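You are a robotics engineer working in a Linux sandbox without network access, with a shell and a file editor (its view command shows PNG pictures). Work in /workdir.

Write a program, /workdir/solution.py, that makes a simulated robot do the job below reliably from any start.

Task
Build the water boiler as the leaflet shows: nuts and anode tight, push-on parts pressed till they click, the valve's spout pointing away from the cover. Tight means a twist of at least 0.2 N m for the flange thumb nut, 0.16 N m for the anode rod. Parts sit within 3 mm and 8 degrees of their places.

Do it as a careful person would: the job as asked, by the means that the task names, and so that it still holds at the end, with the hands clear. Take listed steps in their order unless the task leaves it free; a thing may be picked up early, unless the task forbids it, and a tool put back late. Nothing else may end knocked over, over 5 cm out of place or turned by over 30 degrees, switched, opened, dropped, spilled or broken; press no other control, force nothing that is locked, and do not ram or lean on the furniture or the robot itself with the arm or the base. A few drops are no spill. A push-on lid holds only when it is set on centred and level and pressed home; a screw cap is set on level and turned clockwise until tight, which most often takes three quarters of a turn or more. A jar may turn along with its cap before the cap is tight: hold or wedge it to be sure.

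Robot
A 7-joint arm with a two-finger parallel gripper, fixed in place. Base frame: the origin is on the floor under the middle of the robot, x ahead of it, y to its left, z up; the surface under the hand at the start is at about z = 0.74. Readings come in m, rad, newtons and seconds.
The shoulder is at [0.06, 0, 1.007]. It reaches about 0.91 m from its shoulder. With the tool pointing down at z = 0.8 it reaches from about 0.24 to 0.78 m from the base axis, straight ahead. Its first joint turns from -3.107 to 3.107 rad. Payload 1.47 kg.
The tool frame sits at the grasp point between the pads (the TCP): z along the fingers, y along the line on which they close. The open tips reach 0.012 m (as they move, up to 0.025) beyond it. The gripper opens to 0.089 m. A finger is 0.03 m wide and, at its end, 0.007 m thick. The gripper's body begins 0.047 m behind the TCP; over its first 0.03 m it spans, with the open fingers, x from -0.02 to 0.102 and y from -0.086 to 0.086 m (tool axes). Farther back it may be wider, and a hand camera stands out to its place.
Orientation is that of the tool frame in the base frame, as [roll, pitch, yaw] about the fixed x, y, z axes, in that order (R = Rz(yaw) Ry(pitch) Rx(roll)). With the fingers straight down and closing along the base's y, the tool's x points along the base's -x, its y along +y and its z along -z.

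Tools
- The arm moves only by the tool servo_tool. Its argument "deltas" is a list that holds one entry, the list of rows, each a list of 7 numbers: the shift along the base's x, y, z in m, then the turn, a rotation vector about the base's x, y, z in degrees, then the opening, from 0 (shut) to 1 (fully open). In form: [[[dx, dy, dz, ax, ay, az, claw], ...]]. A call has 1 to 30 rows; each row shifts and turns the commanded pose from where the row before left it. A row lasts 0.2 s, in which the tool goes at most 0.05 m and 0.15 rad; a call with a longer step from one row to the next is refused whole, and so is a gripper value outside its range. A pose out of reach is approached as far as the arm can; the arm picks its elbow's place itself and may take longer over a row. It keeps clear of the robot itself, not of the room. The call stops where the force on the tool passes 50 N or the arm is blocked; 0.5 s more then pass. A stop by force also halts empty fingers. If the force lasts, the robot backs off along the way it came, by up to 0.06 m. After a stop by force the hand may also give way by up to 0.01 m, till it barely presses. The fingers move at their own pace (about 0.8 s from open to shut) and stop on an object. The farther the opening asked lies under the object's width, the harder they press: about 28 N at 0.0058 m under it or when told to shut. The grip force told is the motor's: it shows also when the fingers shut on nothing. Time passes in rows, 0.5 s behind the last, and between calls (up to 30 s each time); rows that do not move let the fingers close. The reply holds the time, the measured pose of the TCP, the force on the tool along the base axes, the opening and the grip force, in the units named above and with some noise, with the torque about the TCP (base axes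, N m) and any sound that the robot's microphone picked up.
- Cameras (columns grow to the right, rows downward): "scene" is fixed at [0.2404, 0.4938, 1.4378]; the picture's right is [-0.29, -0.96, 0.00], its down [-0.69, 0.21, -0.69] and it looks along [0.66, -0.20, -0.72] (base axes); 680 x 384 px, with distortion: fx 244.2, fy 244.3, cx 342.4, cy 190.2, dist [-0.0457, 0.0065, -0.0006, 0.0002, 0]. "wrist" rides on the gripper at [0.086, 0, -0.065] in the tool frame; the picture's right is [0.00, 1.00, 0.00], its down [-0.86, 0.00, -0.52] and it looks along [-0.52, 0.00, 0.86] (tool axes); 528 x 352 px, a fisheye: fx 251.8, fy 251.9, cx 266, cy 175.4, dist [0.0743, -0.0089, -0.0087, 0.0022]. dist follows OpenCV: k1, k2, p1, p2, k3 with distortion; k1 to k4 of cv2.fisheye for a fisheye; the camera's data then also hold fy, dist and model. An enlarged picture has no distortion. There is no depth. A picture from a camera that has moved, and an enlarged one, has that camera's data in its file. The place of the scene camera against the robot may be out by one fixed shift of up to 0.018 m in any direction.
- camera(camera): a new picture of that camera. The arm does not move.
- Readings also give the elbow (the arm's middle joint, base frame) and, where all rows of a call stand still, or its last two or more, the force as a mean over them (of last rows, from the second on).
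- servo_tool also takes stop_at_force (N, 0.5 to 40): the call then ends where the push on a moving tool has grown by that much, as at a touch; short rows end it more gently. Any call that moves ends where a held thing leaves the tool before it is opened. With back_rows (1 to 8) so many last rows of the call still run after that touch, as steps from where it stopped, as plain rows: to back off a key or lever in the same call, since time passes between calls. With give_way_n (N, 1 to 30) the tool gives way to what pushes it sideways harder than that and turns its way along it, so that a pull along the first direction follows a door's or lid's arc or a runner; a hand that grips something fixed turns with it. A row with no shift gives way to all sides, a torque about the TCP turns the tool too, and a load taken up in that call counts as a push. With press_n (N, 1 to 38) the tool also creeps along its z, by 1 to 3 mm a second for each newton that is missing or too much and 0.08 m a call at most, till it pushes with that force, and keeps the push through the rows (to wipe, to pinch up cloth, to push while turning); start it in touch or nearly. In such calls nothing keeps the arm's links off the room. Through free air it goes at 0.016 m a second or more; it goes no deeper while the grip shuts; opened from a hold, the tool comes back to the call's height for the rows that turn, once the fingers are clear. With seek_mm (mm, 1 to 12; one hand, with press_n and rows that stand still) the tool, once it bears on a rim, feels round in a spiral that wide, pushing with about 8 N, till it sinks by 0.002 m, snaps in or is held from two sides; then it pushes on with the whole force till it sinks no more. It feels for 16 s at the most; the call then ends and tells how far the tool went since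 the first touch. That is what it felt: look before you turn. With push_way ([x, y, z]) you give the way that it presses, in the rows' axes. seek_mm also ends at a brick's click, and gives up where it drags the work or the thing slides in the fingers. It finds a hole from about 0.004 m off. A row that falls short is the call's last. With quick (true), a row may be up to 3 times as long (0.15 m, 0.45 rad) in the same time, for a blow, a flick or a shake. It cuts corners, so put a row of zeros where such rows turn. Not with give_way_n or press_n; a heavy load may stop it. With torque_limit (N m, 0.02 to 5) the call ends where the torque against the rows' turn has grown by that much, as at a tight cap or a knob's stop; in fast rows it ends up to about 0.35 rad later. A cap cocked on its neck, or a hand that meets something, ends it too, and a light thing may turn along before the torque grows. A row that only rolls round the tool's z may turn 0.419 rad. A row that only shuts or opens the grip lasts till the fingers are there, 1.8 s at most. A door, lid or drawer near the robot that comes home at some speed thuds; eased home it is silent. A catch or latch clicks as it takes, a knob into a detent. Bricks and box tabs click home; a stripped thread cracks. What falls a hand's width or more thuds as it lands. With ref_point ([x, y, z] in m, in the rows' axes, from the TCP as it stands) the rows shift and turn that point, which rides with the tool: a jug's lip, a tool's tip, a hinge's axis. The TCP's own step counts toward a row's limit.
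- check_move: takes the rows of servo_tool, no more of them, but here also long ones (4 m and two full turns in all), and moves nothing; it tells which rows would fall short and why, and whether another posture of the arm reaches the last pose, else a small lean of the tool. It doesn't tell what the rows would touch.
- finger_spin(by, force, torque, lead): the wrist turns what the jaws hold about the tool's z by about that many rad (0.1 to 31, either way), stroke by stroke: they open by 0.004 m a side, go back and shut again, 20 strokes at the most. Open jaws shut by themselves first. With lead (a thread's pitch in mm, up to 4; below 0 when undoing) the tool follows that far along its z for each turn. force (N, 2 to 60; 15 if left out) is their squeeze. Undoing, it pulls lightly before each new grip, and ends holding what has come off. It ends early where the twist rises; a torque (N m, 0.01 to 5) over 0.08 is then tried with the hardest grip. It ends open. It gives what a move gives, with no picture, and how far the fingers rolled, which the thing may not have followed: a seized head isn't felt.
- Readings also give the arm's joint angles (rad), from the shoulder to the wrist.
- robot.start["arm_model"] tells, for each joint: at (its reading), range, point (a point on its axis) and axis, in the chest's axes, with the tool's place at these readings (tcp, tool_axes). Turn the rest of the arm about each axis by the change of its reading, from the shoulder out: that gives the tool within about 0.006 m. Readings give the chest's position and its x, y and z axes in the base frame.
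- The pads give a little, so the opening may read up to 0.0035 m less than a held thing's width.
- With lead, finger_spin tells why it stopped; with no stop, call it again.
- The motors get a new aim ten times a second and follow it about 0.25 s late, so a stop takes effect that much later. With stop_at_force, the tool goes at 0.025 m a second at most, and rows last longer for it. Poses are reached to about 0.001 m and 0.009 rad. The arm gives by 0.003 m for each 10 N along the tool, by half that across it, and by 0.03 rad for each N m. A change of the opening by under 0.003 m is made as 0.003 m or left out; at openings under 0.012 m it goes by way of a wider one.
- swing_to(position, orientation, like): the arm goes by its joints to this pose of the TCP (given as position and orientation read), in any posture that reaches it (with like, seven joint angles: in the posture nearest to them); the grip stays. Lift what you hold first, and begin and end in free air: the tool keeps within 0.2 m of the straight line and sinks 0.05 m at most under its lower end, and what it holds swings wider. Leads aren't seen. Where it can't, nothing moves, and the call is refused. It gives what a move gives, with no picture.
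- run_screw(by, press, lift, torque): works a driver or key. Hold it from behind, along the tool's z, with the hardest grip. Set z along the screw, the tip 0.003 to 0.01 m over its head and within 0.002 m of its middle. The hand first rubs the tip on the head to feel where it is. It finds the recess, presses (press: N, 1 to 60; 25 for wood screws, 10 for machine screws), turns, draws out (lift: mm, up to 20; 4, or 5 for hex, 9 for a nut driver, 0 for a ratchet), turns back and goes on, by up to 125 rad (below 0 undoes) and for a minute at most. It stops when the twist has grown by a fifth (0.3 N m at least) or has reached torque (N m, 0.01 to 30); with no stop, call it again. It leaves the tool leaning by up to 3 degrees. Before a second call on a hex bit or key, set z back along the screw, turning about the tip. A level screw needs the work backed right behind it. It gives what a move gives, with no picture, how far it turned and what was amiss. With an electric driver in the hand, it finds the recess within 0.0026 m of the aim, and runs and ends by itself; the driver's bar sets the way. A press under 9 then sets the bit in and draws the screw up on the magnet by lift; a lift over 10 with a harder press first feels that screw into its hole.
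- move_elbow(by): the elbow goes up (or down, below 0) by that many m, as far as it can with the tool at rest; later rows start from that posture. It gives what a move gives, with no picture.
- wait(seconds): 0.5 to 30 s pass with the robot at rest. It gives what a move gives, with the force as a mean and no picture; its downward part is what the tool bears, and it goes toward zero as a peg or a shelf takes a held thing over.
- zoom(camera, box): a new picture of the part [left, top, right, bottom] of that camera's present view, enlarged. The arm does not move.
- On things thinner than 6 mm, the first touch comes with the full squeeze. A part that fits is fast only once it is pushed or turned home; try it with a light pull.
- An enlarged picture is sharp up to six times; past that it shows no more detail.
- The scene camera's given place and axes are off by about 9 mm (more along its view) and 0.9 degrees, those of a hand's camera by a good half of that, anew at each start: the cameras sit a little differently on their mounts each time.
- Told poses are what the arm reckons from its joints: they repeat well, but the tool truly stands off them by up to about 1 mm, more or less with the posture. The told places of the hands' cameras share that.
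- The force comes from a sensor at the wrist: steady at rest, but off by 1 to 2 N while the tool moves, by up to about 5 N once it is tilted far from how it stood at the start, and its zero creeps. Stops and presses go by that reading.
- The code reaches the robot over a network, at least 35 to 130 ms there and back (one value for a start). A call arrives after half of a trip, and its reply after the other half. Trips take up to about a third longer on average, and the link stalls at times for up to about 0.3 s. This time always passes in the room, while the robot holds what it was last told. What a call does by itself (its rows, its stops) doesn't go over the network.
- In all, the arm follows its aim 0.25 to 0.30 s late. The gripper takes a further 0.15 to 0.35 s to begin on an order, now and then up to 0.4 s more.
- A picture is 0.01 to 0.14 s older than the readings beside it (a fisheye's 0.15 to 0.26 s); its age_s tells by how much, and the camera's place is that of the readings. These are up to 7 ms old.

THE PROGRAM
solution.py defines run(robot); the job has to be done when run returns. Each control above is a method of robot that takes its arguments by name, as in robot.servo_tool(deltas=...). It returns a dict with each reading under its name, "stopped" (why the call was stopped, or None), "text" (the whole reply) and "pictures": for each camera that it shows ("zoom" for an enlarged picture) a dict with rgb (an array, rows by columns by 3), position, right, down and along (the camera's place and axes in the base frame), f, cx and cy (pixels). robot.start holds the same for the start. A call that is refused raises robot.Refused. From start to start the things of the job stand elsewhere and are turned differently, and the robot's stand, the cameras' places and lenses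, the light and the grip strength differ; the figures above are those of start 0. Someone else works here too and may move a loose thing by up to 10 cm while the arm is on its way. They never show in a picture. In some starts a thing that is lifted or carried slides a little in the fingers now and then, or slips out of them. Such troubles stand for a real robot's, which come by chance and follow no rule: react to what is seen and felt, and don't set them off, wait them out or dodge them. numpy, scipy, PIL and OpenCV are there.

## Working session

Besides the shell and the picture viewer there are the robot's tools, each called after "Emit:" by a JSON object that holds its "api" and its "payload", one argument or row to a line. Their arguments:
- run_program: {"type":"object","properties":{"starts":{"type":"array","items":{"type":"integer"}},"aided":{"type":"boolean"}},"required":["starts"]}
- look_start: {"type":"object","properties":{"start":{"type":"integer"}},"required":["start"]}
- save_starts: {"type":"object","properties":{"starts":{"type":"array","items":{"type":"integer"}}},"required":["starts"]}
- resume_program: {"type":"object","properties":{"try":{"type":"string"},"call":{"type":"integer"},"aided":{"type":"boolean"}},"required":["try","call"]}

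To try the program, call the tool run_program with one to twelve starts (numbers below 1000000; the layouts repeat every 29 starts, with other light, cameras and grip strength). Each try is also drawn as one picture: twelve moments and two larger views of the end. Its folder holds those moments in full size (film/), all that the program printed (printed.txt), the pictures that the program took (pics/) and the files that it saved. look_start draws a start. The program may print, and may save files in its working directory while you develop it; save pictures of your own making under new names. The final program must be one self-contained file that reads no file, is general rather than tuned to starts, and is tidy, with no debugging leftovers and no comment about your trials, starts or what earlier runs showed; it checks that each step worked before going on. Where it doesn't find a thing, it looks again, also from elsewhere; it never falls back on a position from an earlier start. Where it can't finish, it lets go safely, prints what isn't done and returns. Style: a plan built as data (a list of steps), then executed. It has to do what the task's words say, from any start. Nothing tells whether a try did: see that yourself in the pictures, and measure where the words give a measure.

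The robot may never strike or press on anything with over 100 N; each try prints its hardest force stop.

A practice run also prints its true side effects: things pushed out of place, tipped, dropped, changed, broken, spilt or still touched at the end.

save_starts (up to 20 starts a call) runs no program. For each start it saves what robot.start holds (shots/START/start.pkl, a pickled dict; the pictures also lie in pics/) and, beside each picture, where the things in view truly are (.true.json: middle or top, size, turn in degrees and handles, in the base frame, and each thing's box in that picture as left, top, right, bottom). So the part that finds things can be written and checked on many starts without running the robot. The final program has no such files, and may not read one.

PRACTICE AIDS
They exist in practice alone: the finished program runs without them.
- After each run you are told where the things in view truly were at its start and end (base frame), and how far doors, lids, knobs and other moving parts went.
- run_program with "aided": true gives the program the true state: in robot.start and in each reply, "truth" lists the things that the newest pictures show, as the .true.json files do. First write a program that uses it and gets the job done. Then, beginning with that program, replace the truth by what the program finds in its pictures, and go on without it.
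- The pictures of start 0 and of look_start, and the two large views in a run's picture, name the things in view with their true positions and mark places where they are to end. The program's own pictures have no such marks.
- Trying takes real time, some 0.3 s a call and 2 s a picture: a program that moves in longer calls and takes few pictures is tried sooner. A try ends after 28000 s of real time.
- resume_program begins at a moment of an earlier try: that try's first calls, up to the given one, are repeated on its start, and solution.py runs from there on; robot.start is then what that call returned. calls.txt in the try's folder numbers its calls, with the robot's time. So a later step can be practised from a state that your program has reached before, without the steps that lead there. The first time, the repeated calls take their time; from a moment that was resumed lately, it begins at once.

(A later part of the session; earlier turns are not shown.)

```bash
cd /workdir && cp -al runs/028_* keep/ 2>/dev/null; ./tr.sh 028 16
```

```text
146: The boiler is built.
  TROUBLE[947] the blue collar is caught on its way [attempt, put_on]
147: The boiler is built.
    [269]  {} f [0.1, 0.2, 0.3] w 0.0101 0.0 | stopped in row 9: the held thing left the tool
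  TROUBLE[269] the bush is not in the fingers [put_on, insert, travel, glide, check_hold]
    [308]  {} f [0.0, 0.2, 0.3] w 0.0091 0.1 | stopped in row 4: the held thing left the tool
  TROUBLE[308] the bush is not in the fingers [put_on, insert, travel, glide, check_hold]
  TROUBLE[407] the nut is not in the fingers [put_on, insert, travel, glide, check_hold]
    [408]  {stop_at_force: 15} f [-0.1, 0.3, 0.2] w 0.0161 0.1 | stopped in row 1: the held thing left the tool
148: The boiler is built.
  TROUBLE[198] the bush is no longer where it was [attempt, put_on, fetch, take]
149: The boiler is built.
  TROUBLE[226] the fingers did not close on the bush as they should [attempt, put_on, fetch, take]
    [683]  {} f [0.6, 0.5, 0.6] w 0.0289 0.1 | stopped in row 2: the held thing left the tool
  TROUBLE[683] the thermostat is not in the fingers [put_on, insert, travel, glide, check_hold]
  TROUBLE[996] the blue collar is caught on its way [attempt, put_on]
150: The boiler is built.
    [127]  {} f [-0.4, 0.3, 1.3] w 0.049 5.9 | stopped in row 1: the held thing left the tool
151: The boiler is built.
153: The boiler is built.
  TROUBLE[369] the fingers did not close on the nut as they should [attempt, put_on, fetch, take]
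    [447]  {} f [0.0, -0.3, 0.2] w 0.0185 0.1 | stopped in row 4: the held thing left the tool
  TROUBLE[447] the nut is not in the fingers [put_on, insert, travel, glide, check_hold]
     x2
    [573]  {stop_at_force: 15} f [0.1, -0.1, 0.6] w 0.0185 0.0 | stopped in row 1: the held thing left the tool
    [882]  {} f [-0.9, 0.8, 0.5] w 0.0096 0.0 | stopped in row 18: the held thing left the tool
  TROUBLE[882] the lamp is not in the fingers [restage, set_down, travel, glide, check_hold]
155: The boiler is built.
  TROUBLE[222] the fingers did not close on the bush as they should [attempt, put_on, fetch, take]
160: Not done: nut, nut, nut, nut, anode, thermostat, a
  TROUBLE[322] the nut did not get tight [attempt, screw]
  TROUBLE[339] the arm did not get where it was going (None) [<genexpr>, view_closely, travel, glide]
     x5
161: The boiler is built.
  TROUBLE[1073] the red collar is caught on its way [attempt, put_on]
162: The boiler is built.
164: The boiler is built.
```

```bash
cd /workdir && ./lg.sh 028 160 "=== nut" | grep -v look_at_tank | cut -c1-260 | head -70
```

```text
=== nut [282] t 398.4 cpu 52
 take[291] nut at [ 0.409 -0.306 0.747] tilt 0 lean 5 5 roll 0.0 cost 2.3 w 26.6 42.6 grip [ 7.2 0. 29.8] 
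 fit[295] take nut d [0.1 0. 0.4] [ 0. 0. -0.] 0.82
 held w 0.0264 24.2 f [ 0.4 0. -0.9] q [-0.7 0.24 -0.02 2.38 -0.03 0.43 0.18]
 fit[305] fit_held nut d [-0.2 -0.1 0.2] [ 0.1 0.6 -0.1] 0.89
 fit[305] sight gasket d [-0.4 -0.3 0.1] [ 0. -0. 0.] 0.81
 [308] sv {'stop_at_force': 5} f [0.4, 0.1, 0.6] w 0.0264 24.1 | stopped in row 5 touch
 foot [-111.8 -40.9 135.6]
 release[308] foot [-111.8 -40.9 135.6] tilt 0.4 f [0.4 0.1 0.6] 
 [317] finger_spin {'by': 31, 'lead': 1.25, 'torque': 0.3} f [0.6, 0.2, 0.1] w 0.0268 28.4 | fingers rolled: 2.967 / strokes: 5 / stopped: the arm has no room for the strokes 
 [318] finger_spin {'by': 31, 'lead': 1.25, 'torque': 0.3} f [0.6, 0.3, -0.2] w 0.0268 28.2 | fingers rolled: 0.0 / strokes: 3 / stopped: the arm has no room for the strokes 
 [319] finger_spin {'by': 31, 'lead': 1.25, 'torque': 0.3} f [0.6, 0.1, 0.0] w 0.0268 28.0 | fingers rolled: 0.0 / strokes: 3 / stopped: the arm has no room for the strokes 
 [320] finger_spin {'by': 31, 'lead': 1.25, 'torque': 0.3} f [0.7, 0.1, 0.0] w 0.0268 27.9 | fingers rolled: 0.0 / strokes: 3 / stopped: the arm has no room for the strokes 
 [321] finger_spin {'by': 31, 'lead': 1.25, 'torque': 0.3} f [0.5, 0.2, -0.3] w 0.0268 27.7 | fingers rolled: 0.0 / strokes: 3 / stopped: the arm has no room for the strokes 
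 [322] finger_spin {'by': 31, 'lead': 1.25, 'torque': 0.3} f [0.5, 0.2, -0.2] w 0.0268 27.7 | fingers rolled: 0.0 / strokes: 3 / stopped: the arm has no room for the strokes 
TROUBLE[322] the nut did not get tight ['build', 'persist', '<lambda>', 'attempt', 'screw']
nut: the nut did not get tight.
 [323] sv {'stop_at_force': 15} f [0.5, -0.1, -0.4] w 0.0268 0.0 | out of reach, approached as far as the arm can: row 1 (row 1: the arm would meet the robot's body; short by 0.008 m and 0.0 rad) 
 [324] sv {} f [0.7, -0.1, -0.4] w 0.0888 0.0 | out of reach, approached as far as the arm can: row 1 (row 1: the arm would meet the robot's body; short by 0.026 m and 0.0 rad) 
 [328] sv {} f [0.6, 0.1, -0.4] w 0.0888 0.1 | out of reach, approached as far as the arm can: row 1 (row 1: the arm would meet the robot's body; short by 0.026 m and 0.0 rad) 
 [332] sv {} f [0.8, 0.1, -0.6] w 0.0888 0.1 | out of reach, approached as far as the arm can: row 1 (row 1: the arm would meet the robot's body; short by 0.026 m and 0.0 rad) 
 [336] sv {} f [0.5, 0.2, -0.3] w 0.0888 0.2 | out of reach, approached as far as the arm can: row 1 (row 1: the arm would meet the robot's body; short by 0.026 m and 0.0 rad) 
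TROUBLE[339] the arm did not get where it was going (None) ['<genexpr>', 'g', 'view_closely', 'travel', 'glide']
nut: the arm did not get where it was going (None).
 [340] sv {'stop_at_force': 15} f [0.8, -0.1, -0.2] w 0.0888 0.1 | out of reach, approached as far as the arm can: row 1 (row 1: the arm would meet the robot's body; short by 0.008 m and 0.0 rad) 
 [341] sv {} f [0.5, 0.1, -0.4] w 0.0888 0.1 | out of reach, approached as far as the arm can: row 1 (row 1: the arm would meet the robot's body; short by 0.026 m and 0.0 rad) 
 [345] sv {} f [0.8, 0.2, -0.2] w 0.0888 0.1 | out of reach, approached as far as the arm can: row 1 (row 1: the arm would meet the robot's body; short by 0.026 m and 0.0 rad) 
 [349] sv {} f [0.5, 0.1, -0.5] w 0.0888 0.0 | out of reach, approached as far as the arm can: row 1 (row 1: the arm would meet the robot's body; short by 0.026 m and 0.0 rad) 
 [353] sv {} f [0.8, 0.0, -0.5] w 0.0888 0.1 | out of reach, approached as far as the arm can: row 1 (row 1: the arm would meet the robot's body; short by 0.026 m and 0.0 rad) 
TROUBLE[356] the arm did not get where it was going (None) ['<genexpr>', 'g', 'view_closely', 'travel', 'glide']
nut: the arm did not get where it was going (None).
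 [357] sv {'stop_at_force': 15} f [0.6, -0.1, -0.4] w 0.0888 0.1 | out of reach, approached as far as the arm can: row 1 (row 1: the arm would meet the robot's body; short by 0.008 m and 0.0 rad) 
 [358] sv {} f [0.7, 0.2, -0.3] w 0.0888 0.1 | out of reach, approached as far as the arm can: row 1 (row 1: the arm would meet the robot's body; short by 0.026 m and 0.0 rad) 
 [362] sv {} f [0.7, 0.0, -0.3] w 0.0888 0.1 | out of reach, approached as far as the arm can: row 1 (row 1: the arm would meet the robot's body; short by 0.026 m and 0.0 rad) 
 [366] sv {} f [0.4, 0.1, -0.2] w 0.0888 0.0 | out of reach, approached as far as the arm can: row 1 (row 1: the arm would meet the robot's body; short by 0.026 m and 0.0 rad) 
 [370] sv {} f [0.6, 0.2, -0.5] w 0.0888 0.1 | out of reach, approached as far as the arm can: row 1 (row 1: the arm would meet the robot's body; short by 0.026 m and 0.0 rad) 
TROUBLE[373] the arm did not get where it was going (None) ['<genexpr>', 'g', 'view_closely', 'travel', 'glide']
nut: the arm did not get where it was going (None).
 [374] sv {'stop_at_force': 15} f [0.8, 0.1, -0.3] w 0.0888 0.1 | out of reach, approached as far as the arm can: row 1 (row 1: the arm would meet the robot's body; short by 0.008 m and 0.0 rad) 
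 [375] sv {} f [0.8, -0.1, -0.5] w 0.0888 0.1 | out of reach, approached as far as the arm can: row 1 (row 1: the arm would meet the robot's body; short by 0.026 m and 0.0 rad) 
 [379] sv {} f [0.6, 0.1, -0.2] w 0.0888 0.0 | out of reach, approached as far as the arm can: row 1 (row 1: the arm would meet the robot's body; short by 0.026 m and 0.0 rad) 
 [383] sv {} f [0.5, 0.0, -0.4] w 0.0888 0.0 | out of reach, approached as far as the arm can: row 1 (row 1: the arm would meet the robot's body; short by 0.026 m and 0.0 rad) 
 [387] sv {} f [0.5, 0.1, -0.4] w 0.0888 0.1 | out of reach, approached as far as the arm can: row 1 (row 1: the arm would meet the robot's body; short by 0.026 m and 0.0 rad) 
TROUBLE[390] the arm did not get where it was going (None) ['<genexpr>', 'g', 'view_closely', 'travel', 'glide']
nut: the arm did not get where it was going (None).
 [391] sv {'stop_at_force': 15} f [0.8, 0.0, -0.3] w 0.0888 0.0 | out of reach, approached as far as the arm can: row 1 (row 1: the arm would meet the robot's body; short by 0.008 m and 0.0 rad) 
 [392] sv {} f [0.8, 0.0, -0.3] w 0.0888 0.0 | out of reach, approached as far as the arm can: row 1 (row 1: the arm would meet the robot's body; short by 0.026 m and 0.0 rad) 
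 [396] sv {} f [0.7, 0.0, -0.3] w 0.0888 0.0 | out of reach, approached as far as the arm can: row 1 (row 1: the arm would meet the robot's body; short by 0.026 m and 0.0 rad) 
 [400] sv {} f [0.8, 0.1, -0.2] w 0.0888 0.1 | out of reach, approached as far as the arm can: row 1 (row 1: the arm would meet the robot's body; short by 0.026 m and 0.0 rad) 
 [404] sv {} f [0.8, 0.0, -0.4] w 0.0888 0.2 | out of reach, approached as far as the arm can: row 1 (row 1: the arm would meet the robot's body; short by 0.026 m and 0.0 rad) 
TROUBLE[407] the arm did not get where it was going (None) ['<genexpr>', 'g', 'view_closely', 'travel', 'glide']
nut: the arm did not get where it was going (None).
 [408] sv {'stop_at_force': 15} f [0.7, 0.2, -0.1] w 0.0888 0.1 | out of reach, approached as far as the arm can: row 1 (row 1: the arm would meet the robot's body; short by 0.008 m and 0.0 rad) 
 [409] sv {'stop_at_force': 15} f [1.0, -0.2, -0.2] w 0.0888 0.2 | out of reach, approached as far as the arm can: row 1 (row 1: the arm would meet the robot's body; short by 0.017 m and 0.0 rad) 
Not done: nut, nut, nut, nut, anode, thermostat, anode cap, cover, lamp, knob, blue collar, red collar, pipe cap, valve
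```

```bash
cd /workdir && python3 trc.py 028 160 305 345; sed -n '317,345p' keep/028_start160/calls.txt | tr '\n' ';'
```

```text
307 433 [0.379 0.066 0.916] [ 0.1  -0.03 -0.99] [ 0.01 -0.52  0.22  2.69  0.08  0.87  0.43] [ 0.5  0.1 -0.6] 0.0264 25.0
308 434 [0.38  0.066 0.904] [ 0.1  -0.03 -0.99] [ 0.01 -0.5   0.22  2.71  0.08  0.83  0.44] [0.4 0.1 0.6] 0.0264 24.1
309 436 [0.378 0.066 0.904] [ 0.1  -0.03 -0.99] [ 0.01 -0.5   0.22  2.71  0.08  0.83  0.44] [ 0.4  0.2 -0.1] 0.0356 0.1
310 437 [0.379 0.066 0.944] [ 0.1  -0.03 -0.99] [ 0.01 -0.56  0.21  2.64  0.08  0.97  0.43] [ 0.6  0.1 -0.3] 0.0356 0.0
311 438 [0.379 0.066 0.944] [ 0.09 -0.03 -1.  ] [ 0.01 -0.56  0.21  2.63  0.07  0.98  0.43] [ 0.3  0.1 -0.7] 0.0384 0.1
312 439 [0.378 0.066 0.946] [ 0.09 -0.03 -1.  ] [ 0.01 -0.56  0.21  2.63  0.07  0.98  0.43] [ 0.5  0.  -0.3] 0.0384 0.2
313 440 [0.389 0.063 0.946] [-0.  0. -1.] [-0.01 -0.44  0.18  2.52  0.1   1.06  0.44] [ 0.4  0.2 -0.2] 0.0384 0.1
314 441 [0.388 0.064 0.945] [-0.  0. -1.] [-0.01 -0.44  0.19  2.53  0.1   1.06  0.44] [ 0.5  0.2 -0.3] 0.0384 0.0
315 442 [0.388 0.064 0.945] [-0.  0. -1.] [-0.01 -0.44  0.18  2.53  0.1   1.06  0.44] [ 0.5  0.  -0.2] 0.0384 0.1
316 444 [0.389 0.064 0.904] [-0.  0. -1.] [-0.01 -0.38  0.2   2.6   0.1   0.92  0.44] [ 0.3  0.1 -0.4] 0.0384 0.0
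317 474 [0.388 0.064 0.904] [-0.  0. -1.] [-0.79 -0.63  0.93  2.58  0.58  1.06  3.07] [0.6 0.2 0.1] 0.0268 28.4
318 498 [0.388 0.064 0.904] [-0.  0. -1.] [-0.79 -0.63  0.93  2.58  0.57  1.06  3.07] [ 0.6  0.3 -0.2] 0.0268 28.2
319 520 [0.388 0.064 0.904] [-0.  0. -1.] [-0.79 -0.63  0.92  2.58  0.57  1.06  3.07] [0.6 0.1 0. ] 0.0268 28.0
320 543 [0.388 0.064 0.904] [-0.  0. -1.] [-0.79 -0.63  0.92  2.57  0.57  1.06  3.07] [0.7 0.1 0. ] 0.0268 27.9
321 565 [0.388 0.064 0.904] [-0.  0. -1.] [-0.79 -0.63  0.92  2.57  0.57  1.06  3.07] [ 0.5  0.2 -0.3] 0.0268 27.7
322 588 [0.388 0.064 0.904] [-0.  0. -1.] [-0.79 -0.63  0.92  2.57  0.57  1.06  3.07] [ 0.5  0.2 -0.2] 0.0268 27.7
323 589 [0.388 0.064 0.904] [-0.  0. -1.] [-0.79 -0.63  0.92  2.57  0.57  1.06  3.07] [ 0.5 -0.1 -0.4] 0.0268 0.0
324 591 [0.388 0.064 0.904] [-0.  0. -1.] [-0.79 -0.63  0.92  2.57  0.57  1.06  3.07] [ 0.7 -0.1 -0.4] 0.0888 0.0
325 592 [0.388 0.064 0.904] [-0.  0. -1.] [-0.79 -0.63  0.92  2.57  0.57  1.06  3.07] [ 0.5  0.3 -0.4] 0.0888 0.1
326 592 [0.388 0.064 0.904] [-0.  0. -1.] [-0.79 -0.63  0.92  2.57  0.57  1.06  3.07] [ 0.6  0.2 -0.3] 0.0888 0.1
327 593 [0.388 0.064 0.904] [-0.  0. -1.] [-0.79 -0.63  0.92  2.57  0.57  1.06  3.07] [ 0.7 -0.1 -0.3] 0.0888 0.1
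328 594 [0.388 0.064 0.904] [-0.  0. -1.] [-0.79 -0.63  0.92  2.57  0.57  1.06  3.07] [ 0.6  0.1 -0.4] 0.0888 0.1
329 595 [0.388 0.064 0.904] [-0.  0. -1.] [-0.79 -0.63  0.92  2.57  0.57  1.06  3.07] [ 0.7  0.1 -0.3] 0.0888 0.0
330 596 [0.388 0.064 0.904] [-0.  0. -1.] [-0.79 -0.63  0.92  2.57  0.57  1.06  3.07] [ 0.5  0.1 -0.3] 0.0888 0.1
331 597 [0.388 0.064 0.904] [-0.  0. -1.] [-0.79 -0.63  0.92  2.57  0.57  1.06  3.07] [ 0.5  0.  -0.4] 0.0888 0.0
332 598 [0.388 0.064 0.904] [-0.  0. -1.] [-0.79 -0.63  0.92  2.57  0.57  1.06  3.07] [ 0.8  0.1 -0.6] 0.0888 0.1
333 598 [0.388 0.064 0.904] [-0.  0. -1.] [-0.79 -0.63  0.92  2.57  0.57  1.06  3.07] [ 0.5  0.1 -0.4] 0.0888 0.1
334 599 [0.388 0.064 0.904] [-0.  0. -1.] [-0.79 -0.63  0.92  2.57  0.57  1.06  3.07] [ 0.7  0.3 -0.3] 0.0888 0.0
335 600 [0.388 0.064 0.904] [-0.  0. -1.] [-0.79 -0.63  0.92  2.57  0.57  1.06  3.07] [ 0.7  0.2 -0.3] 0.0888 0.1
336 601 [0.388 0.064 0.904] [-0.  0. -1.] [-0.79 -0.63  0.92  2.57  0.57  1.06  3.07] [ 0.5  0.2 -0.3] 0.0888 0.2
337 602 [0.388 0.064 0.904] [-0.  0. -1.] [-0.79 -0.63  0.92  2.57  0.57  1.06  3.07] [ 0.5 -0.1 -0.4] 0.0888 0.1
338 603 [0.388 0.064 0.904] [-0.  0. -1.] [-0.79 -0.63  0.92  2.57  0.57  1.06  3.07] [ 0.8  0.  -0.5] 0.0888 0.0
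339 604 [0.388 0.064 0.904] [-0.  0. -1.] [-0.79 -0.63  0.92  2.57  0.57  1.06  3.07] [ 0.6  0.1 -0.5] 0.0888 0.1
340 604 [0.388 0.064 0.904] [-0.  0. -1.] [-0.79 -0.63  0.92  2.57  0.57  1.06  3.07] [ 0.8 -0.1 -0.2] 0.0888 0.1
341 605 [0.388 0.064 0.904] [-0.  0. -1.] [-0.79 -0.63  0.92  2.57  0.57  1.06  3.07] [ 0.5  0.1 -0.4] 0.0888 0.1
342 606 [0.388 0.064 0.904] [-0.  0. -1.] [-0.79 -0.63  0.92  2.57  0.57  1.06  3.07] [ 0.7  0.1 -0.5] 0.0888 0.0
343 607 [0.388 0.064 0.904] [-0.  0. -1.] [-0.79 -0.63  0.92  2.57  0.57  1.06  3.07] [ 0.5  0.  -0.3] 0.0888 0.1
344 608 [0.388 0.064 0.904] [-0.  0. -1.] [-0.79 -0.63  0.92  2.57  0.57  1.06  3.07] [ 0.7  0.2 -0.3] 0.0888 0.1
345 608 [0.388 0.064 0.904] [-0.  0. -1.] [-0.79 -0.63  0.92  2.57  0.57  1.06  3.07] [ 0.8  0.2 -0.2] 0.0888 0.1
317 473.9 s finger_spin;318 497.5 s finger_spin;319 520.3 s finger_spin;320 542.7 s finger_spin;321 565.2 s finger_spin;322 587.9 s finger_spin;323 589.4 s servo_tool;324 590.7 s servo_tool;325 591.6 s move_elbow;326 592.5 s move_elbow;327 593.4 s move_elbow;328 594.1 s servo_tool;329 595.0 s move_elbow;330 595.9 s move_elbow;331 596.8 s move_elbow;332 597.5 s servo_tool;333 598.4 s move_elbow;334 599.3 s move_elbow;335 600.1 s move_elbow;336 600.9 s servo_tool;337 601.8 s move_elbow;338 602.6 s move_elbow;339 603.5 s move_elbow;340 604.3 s servo_tool;341 605.1 s servo_tool;342 606.0 s move_elbow;343 606.9 s move_elbow;344 607.7 s move_elbow;345 608.5 s servo_tool;
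```

```bash
cd /workdir && python3 - <<'E'
exec(open('dev.py').read())
import re
for d in sorted(glob.glob('keep/02[378]*')):
    D=pickle.load(open(d+'/rec.pkl','rb')); T={t[0]:t for t in D['trace']}
    calls=[int(l.split()[0]) for l in open(d+'/calls.txt') if 'finger_spin' in l]
    o=[]
    for n in calls:
        if n-1 not in calls: a=T[max(k for k in T if k<n)]
        if n+1 not in calls:
            b=T[n]; r=norm(b[2][:2,3]-D['shoulder'][:2])
            o.append(f"r{r:.2f} q3 {a[3][2]:+.2f}>{b[3][2]:+.2f}")
    print(d[5:].replace('_start',':'),' | '.join(o))
E
```

```text
023:1 r0.46 q3 +0.36>+0.39 | r0.54 q3 +0.23>+0.36 | r0.54 q3 +0.39>+0.38 | r0.46 q3 +0.17>+0.29 | r0.53 q3 +0.27>+0.26
023:2 r0.48 q3 +0.68>+0.56 | r0.56 q3 -0.33>-0.56 | r0.56 q3 +0.38>+0.51 | r0.47 q3 +0.34>+0.46 | r0.54 q3 +0.33>+0.11
023:21 r0.48 q3 +0.73>+0.53 | r0.55 q3 +0.71>+0.41 | r0.56 q3 +0.78>+0.53 | r0.47 q3 +0.41>+0.46 | r0.54 q3 -0.42>+0.16
023:22 r0.38 q3 +0.49>+0.96 | r0.41 q3 -0.11>-0.01 | r0.34 q3 -0.04>+0.64 | r0.45 q3 -0.29>-0.06 | r0.50 q3 -0.02>-0.10
023:23 r0.69 q3 +0.35>+0.32 | r0.61 q3 +0.18>+0.05 | r0.69 q3 +0.30>+0.13 | r0.61 q3 +0.66>+0.16 | r0.52 q3 +0.24>-0.51
023:25 r0.67 q3 +0.07>+0.16 | r0.59 q3 +0.33>+0.23 | r0.68 q3 +0.06>+0.03 | r0.59 q3 +0.24>+0.08 | r0.51 q3 +0.26>+0.42
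023:26 r0.42 q3 +0.03>+0.44 | r0.49 q3 +0.33>+0.43 | r0.50 q3 +0.69>+0.52 | r0.41 q3 +0.35>+0.34 | r0.47 q3 +0.60>+0.37
023:28 r0.45 q3 +0.20>+0.56 | r0.51 q3 +0.13>+0.47 | r0.53 q3 +0.96>+0.54 | r0.43 q3 +0.45>+0.44 | r0.49 q3 +0.00>+0.36
023:3 r0.40 q3 +0.35>+0.66 | r0.48 q3 +0.06>-0.07 | r0.48 q3 +0.30>+0.02 | r0.40 q3 -0.01>-0.09 | r0.47 q3 +0.52>-0.13
023:4 r0.59 q3 +0.39>+0.55 | r0.63 q3 +0.59>+0.30 | r0.66 q3 +0.64>+0.27 | r0.55 q3 +0.65>+0.55 | r0.58 q3 +0.34>+0.10
023:5 r0.41 q3 +0.13>+0.21 | r0.47 q3 +0.08>+0.12 | r0.49 q3 +0.38>+0.24 | r0.39 q3 +0.30>-0.02 | r0.44 q3 +0.58>+0.04
023:6 r0.47 q3 +0.71>+0.50 | r0.55 q3 +0.26>+0.41 | r0.56 q3 +0.42>+0.41 | r0.46 q3 +0.29>+0.38 | r0.53 q3 -1.05>-0.28
027:116 r0.44 q3 +0.30>+0.18 | r0.49 q3 +0.83>+0.06 | r0.52 q3 +0.03>+0.19 | r0.41 q3 +0.25>+0.18 | r0.46 q3 +1.47>+0.05
027:123 r0.44 q3 +0.26>+0.20 | r0.49 q3 +0.22>+0.09 | r0.52 q3 +1.01>+0.25 | r0.41 q3 -0.14>+0.06 | r0.46 q3 +0.41>+0.05
027:125 r0.48 q3 +0.22>+0.59 | r0.54 q3 +0.73>+0.49 | r0.56 q3 +0.48>+0.54 | r0.46 q3 +0.38>+0.47 | r0.51 q3 +0.60>+0.38
027:126 r0.33 q3 +0.17>+0.52 | r0.34 q3 +0.31>+0.65 | r0.27 q3 +0.15>-0.54 | r0.39 q3 +0.01>-0.01 | r0.42 q3 +0.79>-0.01
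027:127 r0.28 q3 +0.14>-0.47 | r0.35 q3 -0.29>+0.85 | r0.26 q3 +0.21>-0.45 | r0.36 q3 +0.06>+0.72 | r0.43 q3 +0.29>+0.01
027:128 r0.47 q3 +0.39>+0.30 | r0.51 q3 +0.39>+0.22 | r0.55 q3 +0.33>+0.29 | r0.43 q3 +0.33>+0.18 | r0.47 q3 +0.66>+0.11
027:129 r0.47 q3 +0.29>+0.47 | r0.55 q3 +0.71>+0.31 | r0.55 q3 +0.15>+0.37 | r0.47 q3 +0.50>+0.41 | r0.54 q3 -0.69>+0.21
027:130 r0.39 q3 +0.08>+0.06 | r0.47 q3 +0.14>+0.06 | r0.48 q3 +0.64>+0.17 | r0.39 q3 -0.07>+0.02 | r0.46 q3 +0.17>-0.00
027:134 r0.47 q3 -0.31>-0.01 | r0.38 q3 +0.09>+0.06 | r0.38 q3 +0.19>+0.68 | r0.47 q3 +0.70>+0.11 | r0.42 q3 +0.73>+0.19
027:136 r0.27 q3 +0.14>-0.52 | r0.33 q3 +0.31>+1.13 | r0.24 q3 +0.25>-0.31 | r0.35 q3 +0.30>+0.62 | r0.41 q3 +0.13>+0.01
027:137 r0.48 q3 +0.79>+0.55 | r0.55 q3 +0.71>+0.41 | r0.56 q3 +0.47>+0.39 | r0.47 q3 +0.41>+0.39 | r0.54 q3 -1.33>-0.27
027:140 r0.34 q3 +0.17>+0.15 | r0.41 q3 +0.50>+0.18 | r0.42 q3 +0.35>+0.11 | r0.33 q3 +0.35>+1.12 | r0.40 q3 -0.14>-0.12
028:146 r0.46 q3 +0.33>+0.38 | r0.54 q3 +0.27>+0.34 | r0.54 q3 +0.26>+0.42 | r0.46 q3 +0.25>+0.29 | r0.53 q3 -0.24>+0.20
028:147 r0.48 q3 +0.28>+0.54 | r0.56 q3 -0.41>+0.47 | r0.56 q3 +0.39>+0.55 | r0.47 q3 +0.43>+0.46 | r0.55 q3 -0.57>+0.28
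028:148 r0.40 q3 -0.13>+0.04 | r0.48 q3 -0.07>-0.01 | r0.48 q3 +0.31>+0.08 | r0.40 q3 +0.25>-0.11 | r0.47 q3 +0.67>-0.07
028:149 r0.59 q3 +0.62>+0.55 | r0.63 q3 +0.31>+0.44 | r0.66 q3 +0.46>+0.44 | r0.55 q3 +0.58>+0.53 | r0.58 q3 -0.18>+0.24
028:150 r0.41 q3 +0.41>+0.76 | r0.47 q3 +0.16>+0.14 | r0.49 q3 +0.21>+0.23 | r0.38 q3 +0.32>+0.55 | r0.44 q3 +0.51>+0.04
028:151 r0.47 q3 +0.72>+0.49 | r0.55 q3 +0.43>+0.41 | r0.56 q3 +0.34>+0.46 | r0.46 q3 +0.30>+0.38 | r0.53 q3 +0.68>+0.30
028:153 r0.60 q3 -0.29>-0.10 | r0.50 q3 +0.27>+0.06 | r0.52 q3 -0.08>-0.00 | r0.59 q3 +0.05>-0.29 | r0.52 q3 -0.09>-0.60
028:155 r0.33 q3 +0.13>+0.62 | r0.34 q3 +0.10>+0.70 | r0.27 q3 +0.16>-0.51 | r0.39 q3 +0.01>-0.17 | r0.42 q3 +0.85>-0.02
028:160 r0.33 q3 +0.20>+0.93
028:161 r0.39 q3 +0.53>+0.57 | r0.47 q3 +0.32>-0.03 | r0.47 q3 +0.02>+0.03 | r0.39 q3 +0.20>-0.14 | r0.46 q3 -1.28>-0.43
028:162 r0.41 q3 +0.36>+0.03 | r0.49 q3 +0.07>+0.02 | r0.50 q3 +0.08>+0.07 | r0.41 q3 +0.63>+0.70 | r0.48 q3 -0.10>-0.11
028:164 r0.39 q3 +0.37>+0.90 | r0.44 q3 +0.30>+0.10 | r0.47 q3 +0.20>+0.21 | r0.36 q3 +0.24>+1.19 | r0.41 q3 +0.17>-0.02
```

```bash
cd /workdir && python3 - <<'E'
exec(open('dev.py').read())
import re
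o=[]
for d in sorted(glob.glob('keep/02[378]*')):
    D=pickle.load(open(d+'/rec.pkl','rb')); T={t[0]:t for t in D['trace']}
    calls=[int(l.split()[0]) for l in open(d+'/calls.txt') if 'finger_spin' in l]
    L={int(re.search(r'\[(\d+)\]',l)[1]):re.search(r'rolled: ([-\d.]+) / strokes: (\d+)',l).groups() for l in open(d+'/log.txt') if 'finger_spin' in l}
    for n in calls:
        if n-1 not in calls: a=T[max(k for k in T if k<n)]; seq=[]
        seq.append(f"({T[n][3][2]:+.2f},{T[n][3][6]:+.2f} {float(L[n][0]):.1f}/{L[n][1]})")
        if n+1 not in calls:
            b=T[n]; r=norm(b[2][:2,3]-D['shoulder'][:2])
            if r<.405: o.append((a[3][6],f"{d[5:].replace('_start',':')} r{r:.2f} az{heading(b[2][:3,3]-D['shoulder'])/DEG:.0f} q3,q7 ({a[3][2]:+.2f},{a[3][6]:+.2f}) -> "+' '.join(seq)))
for _,l in sorted(o): print(l)
E
```

```text
027:136 r0.27 az-18 q3,q7 (+0.14,-0.61) -> (-0.77,+0.26 12.8/5) (-0.70,+0.26 15.8/6) (-0.52,+0.06 10.4/6)
027:134 r0.38 az-4 q3,q7 (+0.19,-0.57) -> (+1.13,+3.06 19.7/7) (+1.14,+3.06 15.7/6) (+0.68,+1.55 2.3/3)
027:136 r0.33 az3 q3,q7 (+0.31,-0.39) -> (+1.13,+2.69 16.4/6) (+1.14,+2.87 15.9/6) (+1.13,+1.47 5.2/4)
028:164 r0.39 az26 q3,q7 (+0.37,-0.33) -> (+0.54,+2.79 18.9/7) (+1.12,+3.06 16.2/6) (+0.90,+2.10 2.3/3)
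027:126 r0.39 az-18 q3,q7 (+0.01,-0.27) -> (+0.12,+2.68 18.7/7) (+0.10,+2.70 15.7/6) (-0.01,+1.52 4.6/7)
028:155 r0.39 az-18 q3,q7 (+0.01,-0.26) -> (+0.11,+2.68 18.7/7) (+0.08,+2.69 15.7/6) (-0.17,-0.09 3.2/4)
023:22 r0.34 az-2 q3,q7 (-0.04,-0.25) -> (+0.99,+3.06 19.5/7) (+1.00,+3.06 15.7/6) (+0.64,+1.84 2.3/3)
027:136 r0.24 az-0 q3,q7 (+0.25,-0.18) -> (-0.01,-0.16 15.5/6) (+0.17,+0.79 16.8/6) (-0.31,-0.43 6.6/7)
027:140 r0.33 az3 q3,q7 (+0.35,-0.15) -> (+1.13,+2.78 16.2/6) (+1.13,+2.79 15.7/6) (+1.12,+1.68 5.4/4)
027:127 r0.26 az4 q3,q7 (+0.21,-0.13) -> (+0.12,+0.44 16.2/6) (+0.27,+1.24 16.6/6) (-0.45,-0.50 4.7/4)
027:126 r0.34 az-7 q3,q7 (+0.31,-0.11) -> (+0.93,+3.06 19.2/7) (+0.93,+3.06 15.7/6) (+0.65,+2.00 2.3/3)
027:136 r0.35 az-11 q3,q7 (+0.30,-0.10) -> (+0.95,+3.06 19.2/7) (+0.97,+3.06 15.7/6) (+0.62,+2.03 2.3/3)
027:126 r0.27 az-15 q3,q7 (+0.15,-0.09) -> (-0.04,+0.36 16.1/6) (+0.02,+1.54 16.9/6) (-0.54,-0.34 4.9/4)
027:127 r0.28 az-13 q3,q7 (+0.14,-0.08) -> (+0.09,+0.82 16.6/6) (+0.07,+1.72 16.6/6) (-0.47,+0.56 4.5/4)
028:164 r0.36 az14 q3,q7 (+0.24,-0.07) -> (+1.21,+2.65 16.1/6) (+1.19,+2.77 12.7/5) (+1.19,+1.62 8.6/5)
027:126 r0.33 az-27 q3,q7 (+0.17,-0.06) -> (+1.05,+3.06 19.4/7) (+0.89,+3.06 15.5/6) (+0.52,+1.99 2.3/3)
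027:140 r0.34 az18 q3,q7 (+0.17,-0.06) -> (+0.63,+2.88 18.9/7) (+0.63,+2.90 15.7/6) (+0.15,+0.27 3.0/4)
028:155 r0.33 az-27 q3,q7 (+0.13,-0.06) -> (+1.03,+3.06 19.4/7) (+0.86,+3.06 15.5/6) (+0.62,+2.13 2.3/3)
028:148 r0.40 az-8 q3,q7 (+0.25,-0.04) -> (+0.21,+2.76 18.5/7) (+0.16,+2.80 15.7/6) (-0.11,-0.82 3.5/4)
028:155 r0.34 az-7 q3,q7 (+0.10,-0.04) -> (+0.92,+3.06 19.2/7) (+0.94,+3.06 15.7/6) (+0.70,+2.15 2.3/3)
028:161 r0.39 az-10 q3,q7 (+0.20,-0.04) -> (+0.22,+2.77 18.5/7) (+0.15,+2.78 15.7/6) (-0.14,-0.77 3.6/4)
027:134 r0.38 az8 q3,q7 (+0.09,-0.02) -> (+0.34,+2.71 18.5/7) (+0.36,+2.72 15.7/6) (+0.06,+0.10 3.2/4)
027:127 r0.36 az-9 q3,q7 (+0.06,-0.02) -> (+1.00,+3.06 19.2/7) (+1.00,+3.05 15.7/6) (+0.72,+2.02 2.3/3)
027:130 r0.39 az15 q3,q7 (+0.08,-0.01) -> (+0.37,+2.73 18.5/7) (+0.38,+2.73 15.7/6) (+0.06,-0.90 3.6/4)
028:148 r0.40 az4 q3,q7 (-0.13,+0.01) -> (+0.20,+2.75 18.5/7) (+0.24,+2.78 15.7/6) (+0.04,+0.13 3.2/4)
027:130 r0.39 az3 q3,q7 (-0.07,+0.02) -> (+0.24,+2.74 18.5/7) (+0.26,+2.75 15.7/6) (+0.02,+0.12 3.2/4)
027:140 r0.40 az-8 q3,q7 (-0.14,+0.02) -> (+0.06,+2.61 18.3/7) (+0.07,+2.62 15.7/6) (-0.12,-1.03 3.6/4)
023:22 r0.38 az-13 q3,q7 (+0.49,+0.15) -> (+1.22,+3.05 19.0/7) (+1.05,+3.06 15.5/6) (+0.96,+2.10 2.4/3)
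028:161 r0.39 az2 q3,q7 (+0.53,+0.16) -> (+1.10,+3.06 18.9/7) (+1.10,+3.06 15.7/6) (+0.57,+0.28 3.2/4)
028:155 r0.27 az-15 q3,q7 (+0.16,+0.16) -> (-0.04,+0.45 15.9/6) (+0.03,+1.63 16.9/6) (-0.51,-0.12 5.2/4)
023:5 r0.39 az14 q3,q7 (+0.30,+0.20) -> (+0.42,+2.79 18.3/7) (+0.40,+2.82 15.7/6) (-0.02,-1.34 7.7/8)
028:150 r0.38 az14 q3,q7 (+0.32,+0.20) -> (+0.42,+2.78 18.3/7) (+0.41,+2.81 15.7/6) (+0.55,+0.59 3.7/4)
023:3 r0.40 az4 q3,q7 (+0.35,+0.20) -> (+1.15,+3.06 18.9/7) (+1.17,+3.06 15.7/6) (+0.66,+0.68 3.2/4)
023:3 r0.40 az-8 q3,q7 (-0.01,+0.26) -> (+0.14,+2.69 18.2/7) (+0.12,+2.70 15.7/6) (-0.09,-0.38 4.0/4)
027:127 r0.35 az4 q3,q7 (-0.29,+0.36) -> (+1.14,+2.92 19.0/7) (+1.05,+3.06 15.7/6) (+0.85,+2.22 2.3/3)
028:160 r0.33 az11 q3,q7 (+0.20,+0.45) -> (+0.93,+3.07 3.0/5) (+0.93,+3.07 0.0/3) (+0.93,+3.07 0.0/3) (+0.93,+3.07 0.0/3) (+0.93,+3.07 0.0/3) (+0.93,+3.07 0.0/3)
```

```bash
cd /workdir && cat > solution.py <<'E'
import numpy as np, itertools
def run(robot):
    log=open('log.txt','w',buffering=1)
    def P(*a): print(*a,file=log)
    P(robot.start['text'])
    c=0.0268/0.0887
    moves={}
    for size in (0.005,0.02,0.045):
        for n,w in dict(xp=(1,0,0),xm=(-1,0,0),yp=(0,1,0),ym=(0,-1,0),zp=(0,0,1),zm=(0,0,-1),xz=(.7,0,.7),xzz=(.45,0,.89),xzzz=(.3,0,.95),ypz=(0,.7,.7),ymz=(0,-.7,.7)).items(): moves[n,size]=[*(size*np.array(w)),0,0,0]
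    for size in (3,8):
        for k in range(3):
            for s in(1,-1):
                r=[0.]*6; r[3+k]=s*size; moves['r'+'xyz'[k],s*size]=r
    moves['rz',23]=[0,0,0,0,0,23]
    for k,r in moves.items():
        t=robot.check_move(deltas=[[[*map(float,r),c]]])
        P(k,t['text'].replace('\n',' / '))
    P([k for k in t])
E

```

```text
(no output)
```

Emit:
{"api": "resume_program", "payload": {
  "try": "028_start160",
  "call": 317
}}

```text
start 160: the program ran to its end; ended at 476 s after 46 calls; force stops 0; side effects: boiler nut is still touched; picture: runs/029_start160/film.png
truly, at the start (base frame, m): boiler tank middle [0.437, -0.045, 0.812], turned -86.0 degrees; flange gasket middle [0.293, -0.203, 0.746], turned 18.0 degrees; heating element middle [0.344, -0.51, 0.794], turned -107.0 degrees; insulating bush middle [0.248, 0.214, 0.746], turned -176.0 degrees; insulating bush middle [0.408, 0.358, 0.746], turned -21.0 degrees; insulating bush middle [0.292, 0.319, 0.746], turned -102.0 degrees; insulating bush middle [0.426, 0.46, 0.746], turned -142.0 degrees; red pipe collar middle [0.285, 0.006, 0.745], turned -51.0 degrees; blue pipe collar middle [0.344, 0.268, 0.745], turned -156.0 degrees; flange thumb nut middle [0.409, -0.306, 0.747], turned -180.0 degrees; flange thumb nut middle [0.57, -0.058, 0.747], turned 14.0 degrees; flange thumb nut middle [0.308, -0.329, 0.747], turned 174.0 degrees; flange thumb nut middle [0.384, -0.392, 0.747], turned -53.0 degrees; rod thermostat middle [0.576, -0.44, 0.759], turned -94.0 degrees; terminal cover middle [0.567, 0.217, 0.779], turned 101.0 degrees; thermostat knob middle [0.295, 0.079, 0.749], turned -128.0 degrees
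truly, at the end (base frame, m): boiler tank middle [0.437, -0.045, 0.812], turned -86.0 degrees; heating element middle [0.433, 0.025, 0.831], turned -87.0 degrees; insulating bush middle [0.471, 0.07, 0.862], turned 143.0 degrees; insulating bush middle [0.393, -0.02, 0.862], turned -91.0 degrees; insulating bush middle [0.477, -0.014, 0.862], turned -174.0 degrees; insulating bush middle [0.388, 0.064, 0.862], turned 162.0 degrees; red pipe collar middle [0.285, 0.006, 0.745], turned -51.0 degrees; blue pipe collar middle [0.344, 0.268, 0.745], turned -156.0 degrees; flange thumb nut middle [0.388, 0.064, 0.882], turned 42.0 degrees; flange thumb nut middle [0.57, -0.058, 0.747], turned 14.0 degrees; flange thumb nut middle [0.308, -0.329, 0.747], turned 174.0 degrees; flange thumb nut middle [0.384, -0.392, 0.747], turned -53.0 degrees; rod thermostat middle [0.576, -0.44, 0.759], turned -94.0 degrees; terminal cover middle [0.567, 0.217, 0.779], turned 101.0 degrees; thermostat knob middle [0.295, 0.079, 0.749], turned -128.0 degrees; anode rod middle [0.403, -0.339, 0.752], turned 9.0 degrees
```

```bash
cd /workdir && cut -c1-230 runs/029_start160/log.txt | sed -e "s/the arm would meet the robot's body/BODY/"
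```

```text
time: 473.9
position: [0.3876, 0.0644, 0.9038]
orientation: [3.14, -0.003, 2.936]
force: [0.6, 0.2, 0.1]
wrist_torque: [-0.03, 0.1, -0.02]
gripper_width: 0.0268
finger_force: 28.1
joint angles: [-0.792, -0.634, 0.927, 2.576, 0.576, 1.061, 3.068]
elbow: [-0.0142, 0.1352, 1.262]
chest position: [-0.0001, -0.0001, 1.0071]
chest axes: [[1.0, 0.0, 0.0], [0.0, 1.0, 0.0], [0.0, 0.0, 1.0]]
fingers rolled: 2.967
strokes: 5
stopped: the arm has no room for the strokes
('xp', 0.005) every row is in reach
('xm', 0.005) would fall short: row 1 (row 1: BODY; short by 0.005 m and 0.0 rad; another posture of the arm reaches the last pose)
('yp', 0.005) would fall short: row 1 (row 1: BODY; short by 0.005 m and 0.0 rad; another posture of the arm reaches the last pose)
('ym', 0.005) every row is in reach
('zp', 0.005) would fall short: row 1 (row 1: BODY; short by 0.005 m and 0.0 rad; another posture of the arm reaches the last pose)
('zm', 0.005) every row is in reach
('xz', 0.005) every row is in reach
('xzz', 0.005) every row is in reach
('xzzz', 0.005) every row is in reach
('ypz', 0.005) would fall short: row 1 (row 1: BODY; short by 0.005 m and 0.0 rad; another posture of the arm reaches the last pose)
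('ymz', 0.005) every row is in reach
('xp', 0.02) every row is in reach
('xm', 0.02) would fall short: row 1 (row 1: BODY; short by 0.02 m and 0.0 rad; another posture of the arm reaches the last pose)
('yp', 0.02) would fall short: row 1 (row 1: BODY; short by 0.02 m and 0.0 rad; another posture of the arm reaches the last pose)
('ym', 0.02) every row is in reach
('zp', 0.02) would fall short: row 1 (row 1: BODY; short by 0.02 m and 0.0 rad; another posture of the arm reaches the last pose)
('zm', 0.02) every row is in reach
('xz', 0.02) every row is in reach
('xzz', 0.02) every row is in reach
('xzzz', 0.02) every row is in reach
('ypz', 0.02) would fall short: row 1 (row 1: BODY; short by 0.02 m and 0.0 rad; another posture of the arm reaches the last pose)
('ymz', 0.02) every row is in reach
('xp', 0.045) every row is in reach
('xm', 0.045) would fall short: row 1 (row 1: BODY; short by 0.045 m and 0.0 rad; another posture of the arm reaches the last pose)
('yp', 0.045) would fall short: row 1 (row 1: BODY; short by 0.045 m and 0.0 rad; another posture of the arm reaches the last pose)
('ym', 0.045) every row is in reach
('zp', 0.045) would fall short: row 1 (row 1: BODY; short by 0.045 m and 0.0 rad; another posture of the arm reaches the last pose)
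('zm', 0.045) every row is in reach
('xz', 0.045) every row is in reach
('xzz', 0.045) every row is in reach
('xzzz', 0.045) every row is in reach
('ypz', 0.045) would fall short: row 1 (row 1: BODY; short by 0.045 m and 0.0 rad; another posture of the arm reaches the last pose)
('ymz', 0.045) every row is in reach
('rx', 3) every row is in reach
('rx', -3) would fall short: row 1 (row 1: BODY; short by 0.0 m and 0.052 rad; another posture of the arm reaches the last pose)
('ry', 3) every row is in reach
('ry', -3) would fall short: row 1 (row 1: BODY; short by 0.0 m and 0.052 rad; another posture of the arm reaches the last pose)
('rz', 3) every row is in reach
('rz', -3) would fall short: row 1 (row 1: BODY; short by 0.0 m and 0.052 rad; another posture of the arm reaches the last pose)
('rx', 8) every row is in reach
('rx', -8) would fall short: row 1 (row 1: BODY; short by 0.0 m and 0.14 rad; another posture of the arm reaches the last pose)
('ry', 8) every row is in reach
('ry', -8) would fall short: row 1 (row 1: BODY; short by 0.0 m and 0.14 rad; another posture of the arm reaches the last pose)
('rz', 8) every row is in reach
('rz', -8) would fall short: row 1 (row 1: BODY; short by 0.0 m and 0.14 rad; another posture of the arm reaches the last pose)
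('rz', 23) every row is in reach
['stopped', 'text', 'every row is in reach', 'pictures']
```

```bash
cd /workdir && cat > solution.py <<'E'
import numpy as np, itertools
def run(robot):
    log=open('log.txt','w',buffering=1)
    known=('time','position','orientation','force','wrist_torque','gripper_width','finger_force','joint angles','elbow','joints allow','chest','mean force')
    def P(n,r): print(n,r['time'],r['position'],r['force'],r['gripper_width'],r['finger_force'],np.round(r['joint angles'],2)[[0,2,6]],'|',' / '.join(l for l in r['text'].split('\n') if not l.startswith(known)),'|',r['stopped'],file=log); return r
    r=P('start',robot.start); c=0.0386/0.0887; tight=0
    for k in range(18):
        back=np.degrees(r['joint angles'][6]+1.55)
        n=int(abs(back)/22)+1
        r=robot.servo_tool(deltas=[[[0,0,0,0,0,0,c]]])
        r=P('back',robot.servo_tool(deltas=[[[0,0,0,0,0,float(back/n),c]]*n]))
        r=P('spin',robot.finger_spin(by=3.1,lead=1.25,torque=0.3))
        tight+='rose' in (r['stopped'] or '')
        if tight==3: break
E

```

```text
(no output)
```

Emit:
{"api": "resume_program", "payload": {
  "try": "028_start160",
  "call": 316
}}

```text
start 160: the program ran to its end; ended at 637 s after 45 calls; force stops 0; side effects: none; picture: runs/030_start160/film.png
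truly, at the start (base frame, m): boiler tank middle [0.437, -0.045, 0.812], turned -86.0 degrees; flange gasket middle [0.293, -0.203, 0.746], turned 18.0 degrees; heating element middle [0.344, -0.51, 0.794], turned -107.0 degrees; insulating bush middle [0.248, 0.214, 0.746], turned -176.0 degrees; insulating bush middle [0.408, 0.358, 0.746], turned -21.0 degrees; insulating bush middle [0.292, 0.319, 0.746], turned -102.0 degrees; insulating bush middle [0.426, 0.46, 0.746], turned -142.0 degrees; red pipe collar middle [0.285, 0.006, 0.745], turned -51.0 degrees; blue pipe collar middle [0.344, 0.268, 0.745], turned -156.0 degrees; flange thumb nut middle [0.409, -0.306, 0.747], turned -180.0 degrees; flange thumb nut middle [0.57, -0.058, 0.747], turned 14.0 degrees; flange thumb nut middle [0.308, -0.329, 0.747], turned 174.0 degrees; flange thumb nut middle [0.384, -0.392, 0.747], turned -53.0 degrees; rod thermostat middle [0.576, -0.44, 0.759], turned -94.0 degrees; terminal cover middle [0.567, 0.217, 0.779], turned 101.0 degrees; thermostat knob middle [0.295, 0.079, 0.749], turned -128.0 degrees
truly, at the end (base frame, m): boiler tank middle [0.437, -0.045, 0.812], turned -86.0 degrees; heating element middle [0.433, 0.025, 0.831], turned -87.0 degrees; insulating bush middle [0.471, 0.07, 0.862], turned 143.0 degrees; insulating bush middle [0.393, -0.02, 0.862], turned -91.0 degrees; insulating bush middle [0.477, -0.014, 0.862], turned -174.0 degrees; insulating bush middle [0.388, 0.064, 0.862], turned 162.0 degrees; red pipe collar middle [0.285, 0.006, 0.745], turned -51.0 degrees; blue pipe collar middle [0.344, 0.268, 0.745], turned -156.0 degrees; flange thumb nut middle [0.388, 0.064, 0.875], turned -156.0 degrees; flange thumb nut middle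 [0.57, -0.058, 0.747], turned 14.0 degrees; flange thumb nut middle [0.308, -0.329, 0.747], turned 174.0 degrees; flange thumb nut middle [0.384, -0.392, 0.747], turned -53.0 degrees; rod thermostat middle [0.576, -0.44, 0.759], turned -94.0 degrees; terminal cover middle [0.567, 0.217, 0.779], turned 101.0 degrees; thermostat knob middle [0.295, 0.079, 0.749], turned -128.0 degrees; anode rod middle [0.403, -0.339, 0.752], turned 9.0 degrees
```

```bash
cd /workdir && cut -c1-250 runs/030_start160/log.txt
```

```text
start 444.5 [0.3886, 0.0639, 0.9041] [0.3, 0.1, -0.4] 0.0384 0.0 [-0.01  0.2   0.44] |  | None
back 447.0 [0.3886, 0.0644, 0.9041] [0.4, 0.1, -0.4] 0.0384 0.0 [ 0.32 -0.12 -1.43] |  | None
spin 455.9 [0.3881, 0.064, 0.9033] [0.4, 0.2, -0.5] 0.0408 0.0 [-0.19  0.37  1.48] | fingers rolled: 3.107 / strokes: 2 | None
back 459.4 [0.3881, 0.0638, 0.9035] [0.3, 0.2, -0.2] 0.038 0.1 [ 0.32 -0.12 -1.36] |  | None
spin 467.8 [0.3883, 0.0646, 0.903] [0.2, 0.2, -0.2] 0.0408 0.0 [-0.19  0.37  1.55] | fingers rolled: 3.107 / strokes: 2 | None
back 471.5 [0.3887, 0.0648, 0.9028] [0.4, 0.2, -0.3] 0.038 0.0 [ 0.33 -0.13 -1.35] |  | None
spin 480.6 [0.3881, 0.0635, 0.9022] [0.6, 0.3, -0.1] 0.0408 0.1 [-0.18  0.36  1.55] | fingers rolled: 3.107 / strokes: 2 | None
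back 484.2 [0.3881, 0.0635, 0.9018] [0.1, 0.3, -0.2] 0.0376 0.0 [ 0.34 -0.14 -1.36] |  | None
spin 493.3 [0.388, 0.0648, 0.9024] [0.6, 0.1, -0.2] 0.0408 0.1 [-0.17  0.36  1.56] | fingers rolled: 3.107 / strokes: 2 | None
back 497.0 [0.3884, 0.0642, 0.9018] [0.4, 0.2, -0.5] 0.0376 0.0 [ 0.34 -0.14 -1.36] |  | None
spin 505.8 [0.3883, 0.0642, 0.9013] [0.4, -0.1, -0.3] 0.0404 0.1 [-0.17  0.35  1.55] | fingers rolled: 3.107 / strokes: 2 | None
back 509.5 [0.388, 0.0643, 0.9011] [0.4, 0.1, 0.0] 0.0376 0.1 [ 0.34 -0.15 -1.35] |  | None
spin 518.0 [0.3882, 0.064, 0.9008] [0.4, 0.2, -0.4] 0.0392 0.0 [-0.16  0.35  1.55] | fingers rolled: 3.107 / strokes: 2 | None
back 521.1 [0.3879, 0.0644, 0.9012] [0.0, 0.2, 0.0] 0.0392 0.1 [ 0.35 -0.15 -1.36] |  | None
spin 529.6 [0.3879, 0.064, 0.9005] [0.7, 0.3, -0.3] 0.0392 0.0 [-0.16  0.34  1.56] | fingers rolled: 3.107 / strokes: 2 | None
back 532.7 [0.3879, 0.0636, 0.9] [0.6, 0.3, 0.1] 0.0392 0.0 [ 0.35 -0.15 -1.36] |  | None
spin 541.5 [0.3882, 0.0647, 0.8995] [0.5, -0.2, -0.4] 0.0392 0.0 [-0.16  0.34  1.55] | fingers rolled: 3.107 / strokes: 2 | None
back 544.6 [0.3885, 0.0644, 0.8996] [0.7, 0.0, -0.4] 0.0392 0.0 [ 0.35 -0.15 -1.36] |  | None
spin 553.4 [0.3883, 0.0641, 0.8989] [0.6, 0.1, -0.4] 0.0396 0.1 [-0.15  0.34  1.54] | fingers rolled: 3.107 / strokes: 2 | None
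back 556.5 [0.3879, 0.0642, 0.8986] [0.2, 0.1, -0.2] 0.0396 0.0 [ 0.35 -0.15 -1.36] |  | None
spin 565.0 [0.3883, 0.0642, 0.898] [0.3, 0.0, -0.4] 0.0404 0.0 [-0.15  0.34  1.55] | fingers rolled: 3.107 / strokes: 2 | None
back 568.7 [0.3885, 0.0644, 0.8981] [0.6, -0.1, -0.2] 0.0376 0.1 [ 0.35 -0.15 -1.36] |  | None
spin 577.1 [0.3882, 0.064, 0.8975] [0.6, -0.2, -0.5] 0.0408 0.2 [-0.15  0.34  1.55] | fingers rolled: 3.107 / strokes: 2 | None
back 580.8 [0.3877, 0.0641, 0.8975] [0.4, -0.1, -0.2] 0.0376 0.1 [ 0.35 -0.15 -1.35] |  | None
spin 589.6 [0.3882, 0.0644, 0.8969] [0.4, 0.2, -0.3] 0.0408 0.1 [-0.15  0.34  1.56] | fingers rolled: 3.107 / strokes: 2 | None
back 593.2 [0.3884, 0.0642, 0.8974] [0.4, 0.0, -0.5] 0.038 0.0 [ 0.35 -0.15 -1.36] |  | None
spin 609.5 [0.3882, 0.064, 0.8969] [0.4, 0.0, -0.4] 0.0404 0.1 [ 0.28 -0.08 -0.98] | fingers rolled: 1.065 / strokes: 2 / stopped: the twist at the wrist rose to the torque asked for | the twist at the wrist rose to the torque asked for
back 611.2 [0.388, 0.0642, 0.8968] [0.6, 0.1, -0.3] 0.0404 0.1 [ 0.37 -0.17 -1.52] |  | None
spin 623.2 [0.3881, 0.0643, 0.8965] [0.6, -0.1, -0.1] 0.0392 0.1 [ 0.36 -0.16 -1.43] | fingers rolled: 0.017 / strokes: 2 / stopped: the twist at the wrist rose to the torque asked for | the twist at the wrist rose to the torque asked for
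back 624.7 [0.3881, 0.0643, 0.8965] [0.6, 0.3, -0.4] 0.0396 0.0 [ 0.38 -0.18 -1.55] |  | None
spin 637.4 [0.3881, 0.0646, 0.8965] [0.6, 0.1, -0.2] 0.0404 0.2 [ 0.35 -0.15 -1.42] | fingers rolled: 0.017 / strokes: 2 / stopped: the twist at the wrist rose to the torque asked for | the twist at the wrist rose to the torque asked for
```

```bash
cd /workdir && cat > solution.py <<'E'
import numpy as np, itertools
def run(robot):
    log=open('log.txt','w',buffering=1); c=.43
    robot.servo_tool(deltas=[[[0,0,0.03,0,0,0,c]]*2])
    for k in range(12):
        robot.servo_tool(deltas=[[[0,0,0,0,0.5,0,c]]])
        try:
            robot.servo_tool(deltas=[[[0,0,0,0,0,20,c],[0,0,0,0,0,-20,c]]]); print((k+1)/2,'ok',file=log)
        except robot.Refused as e: print((k+1)/2,e,file=log)
E
```

```text
(no output)
```

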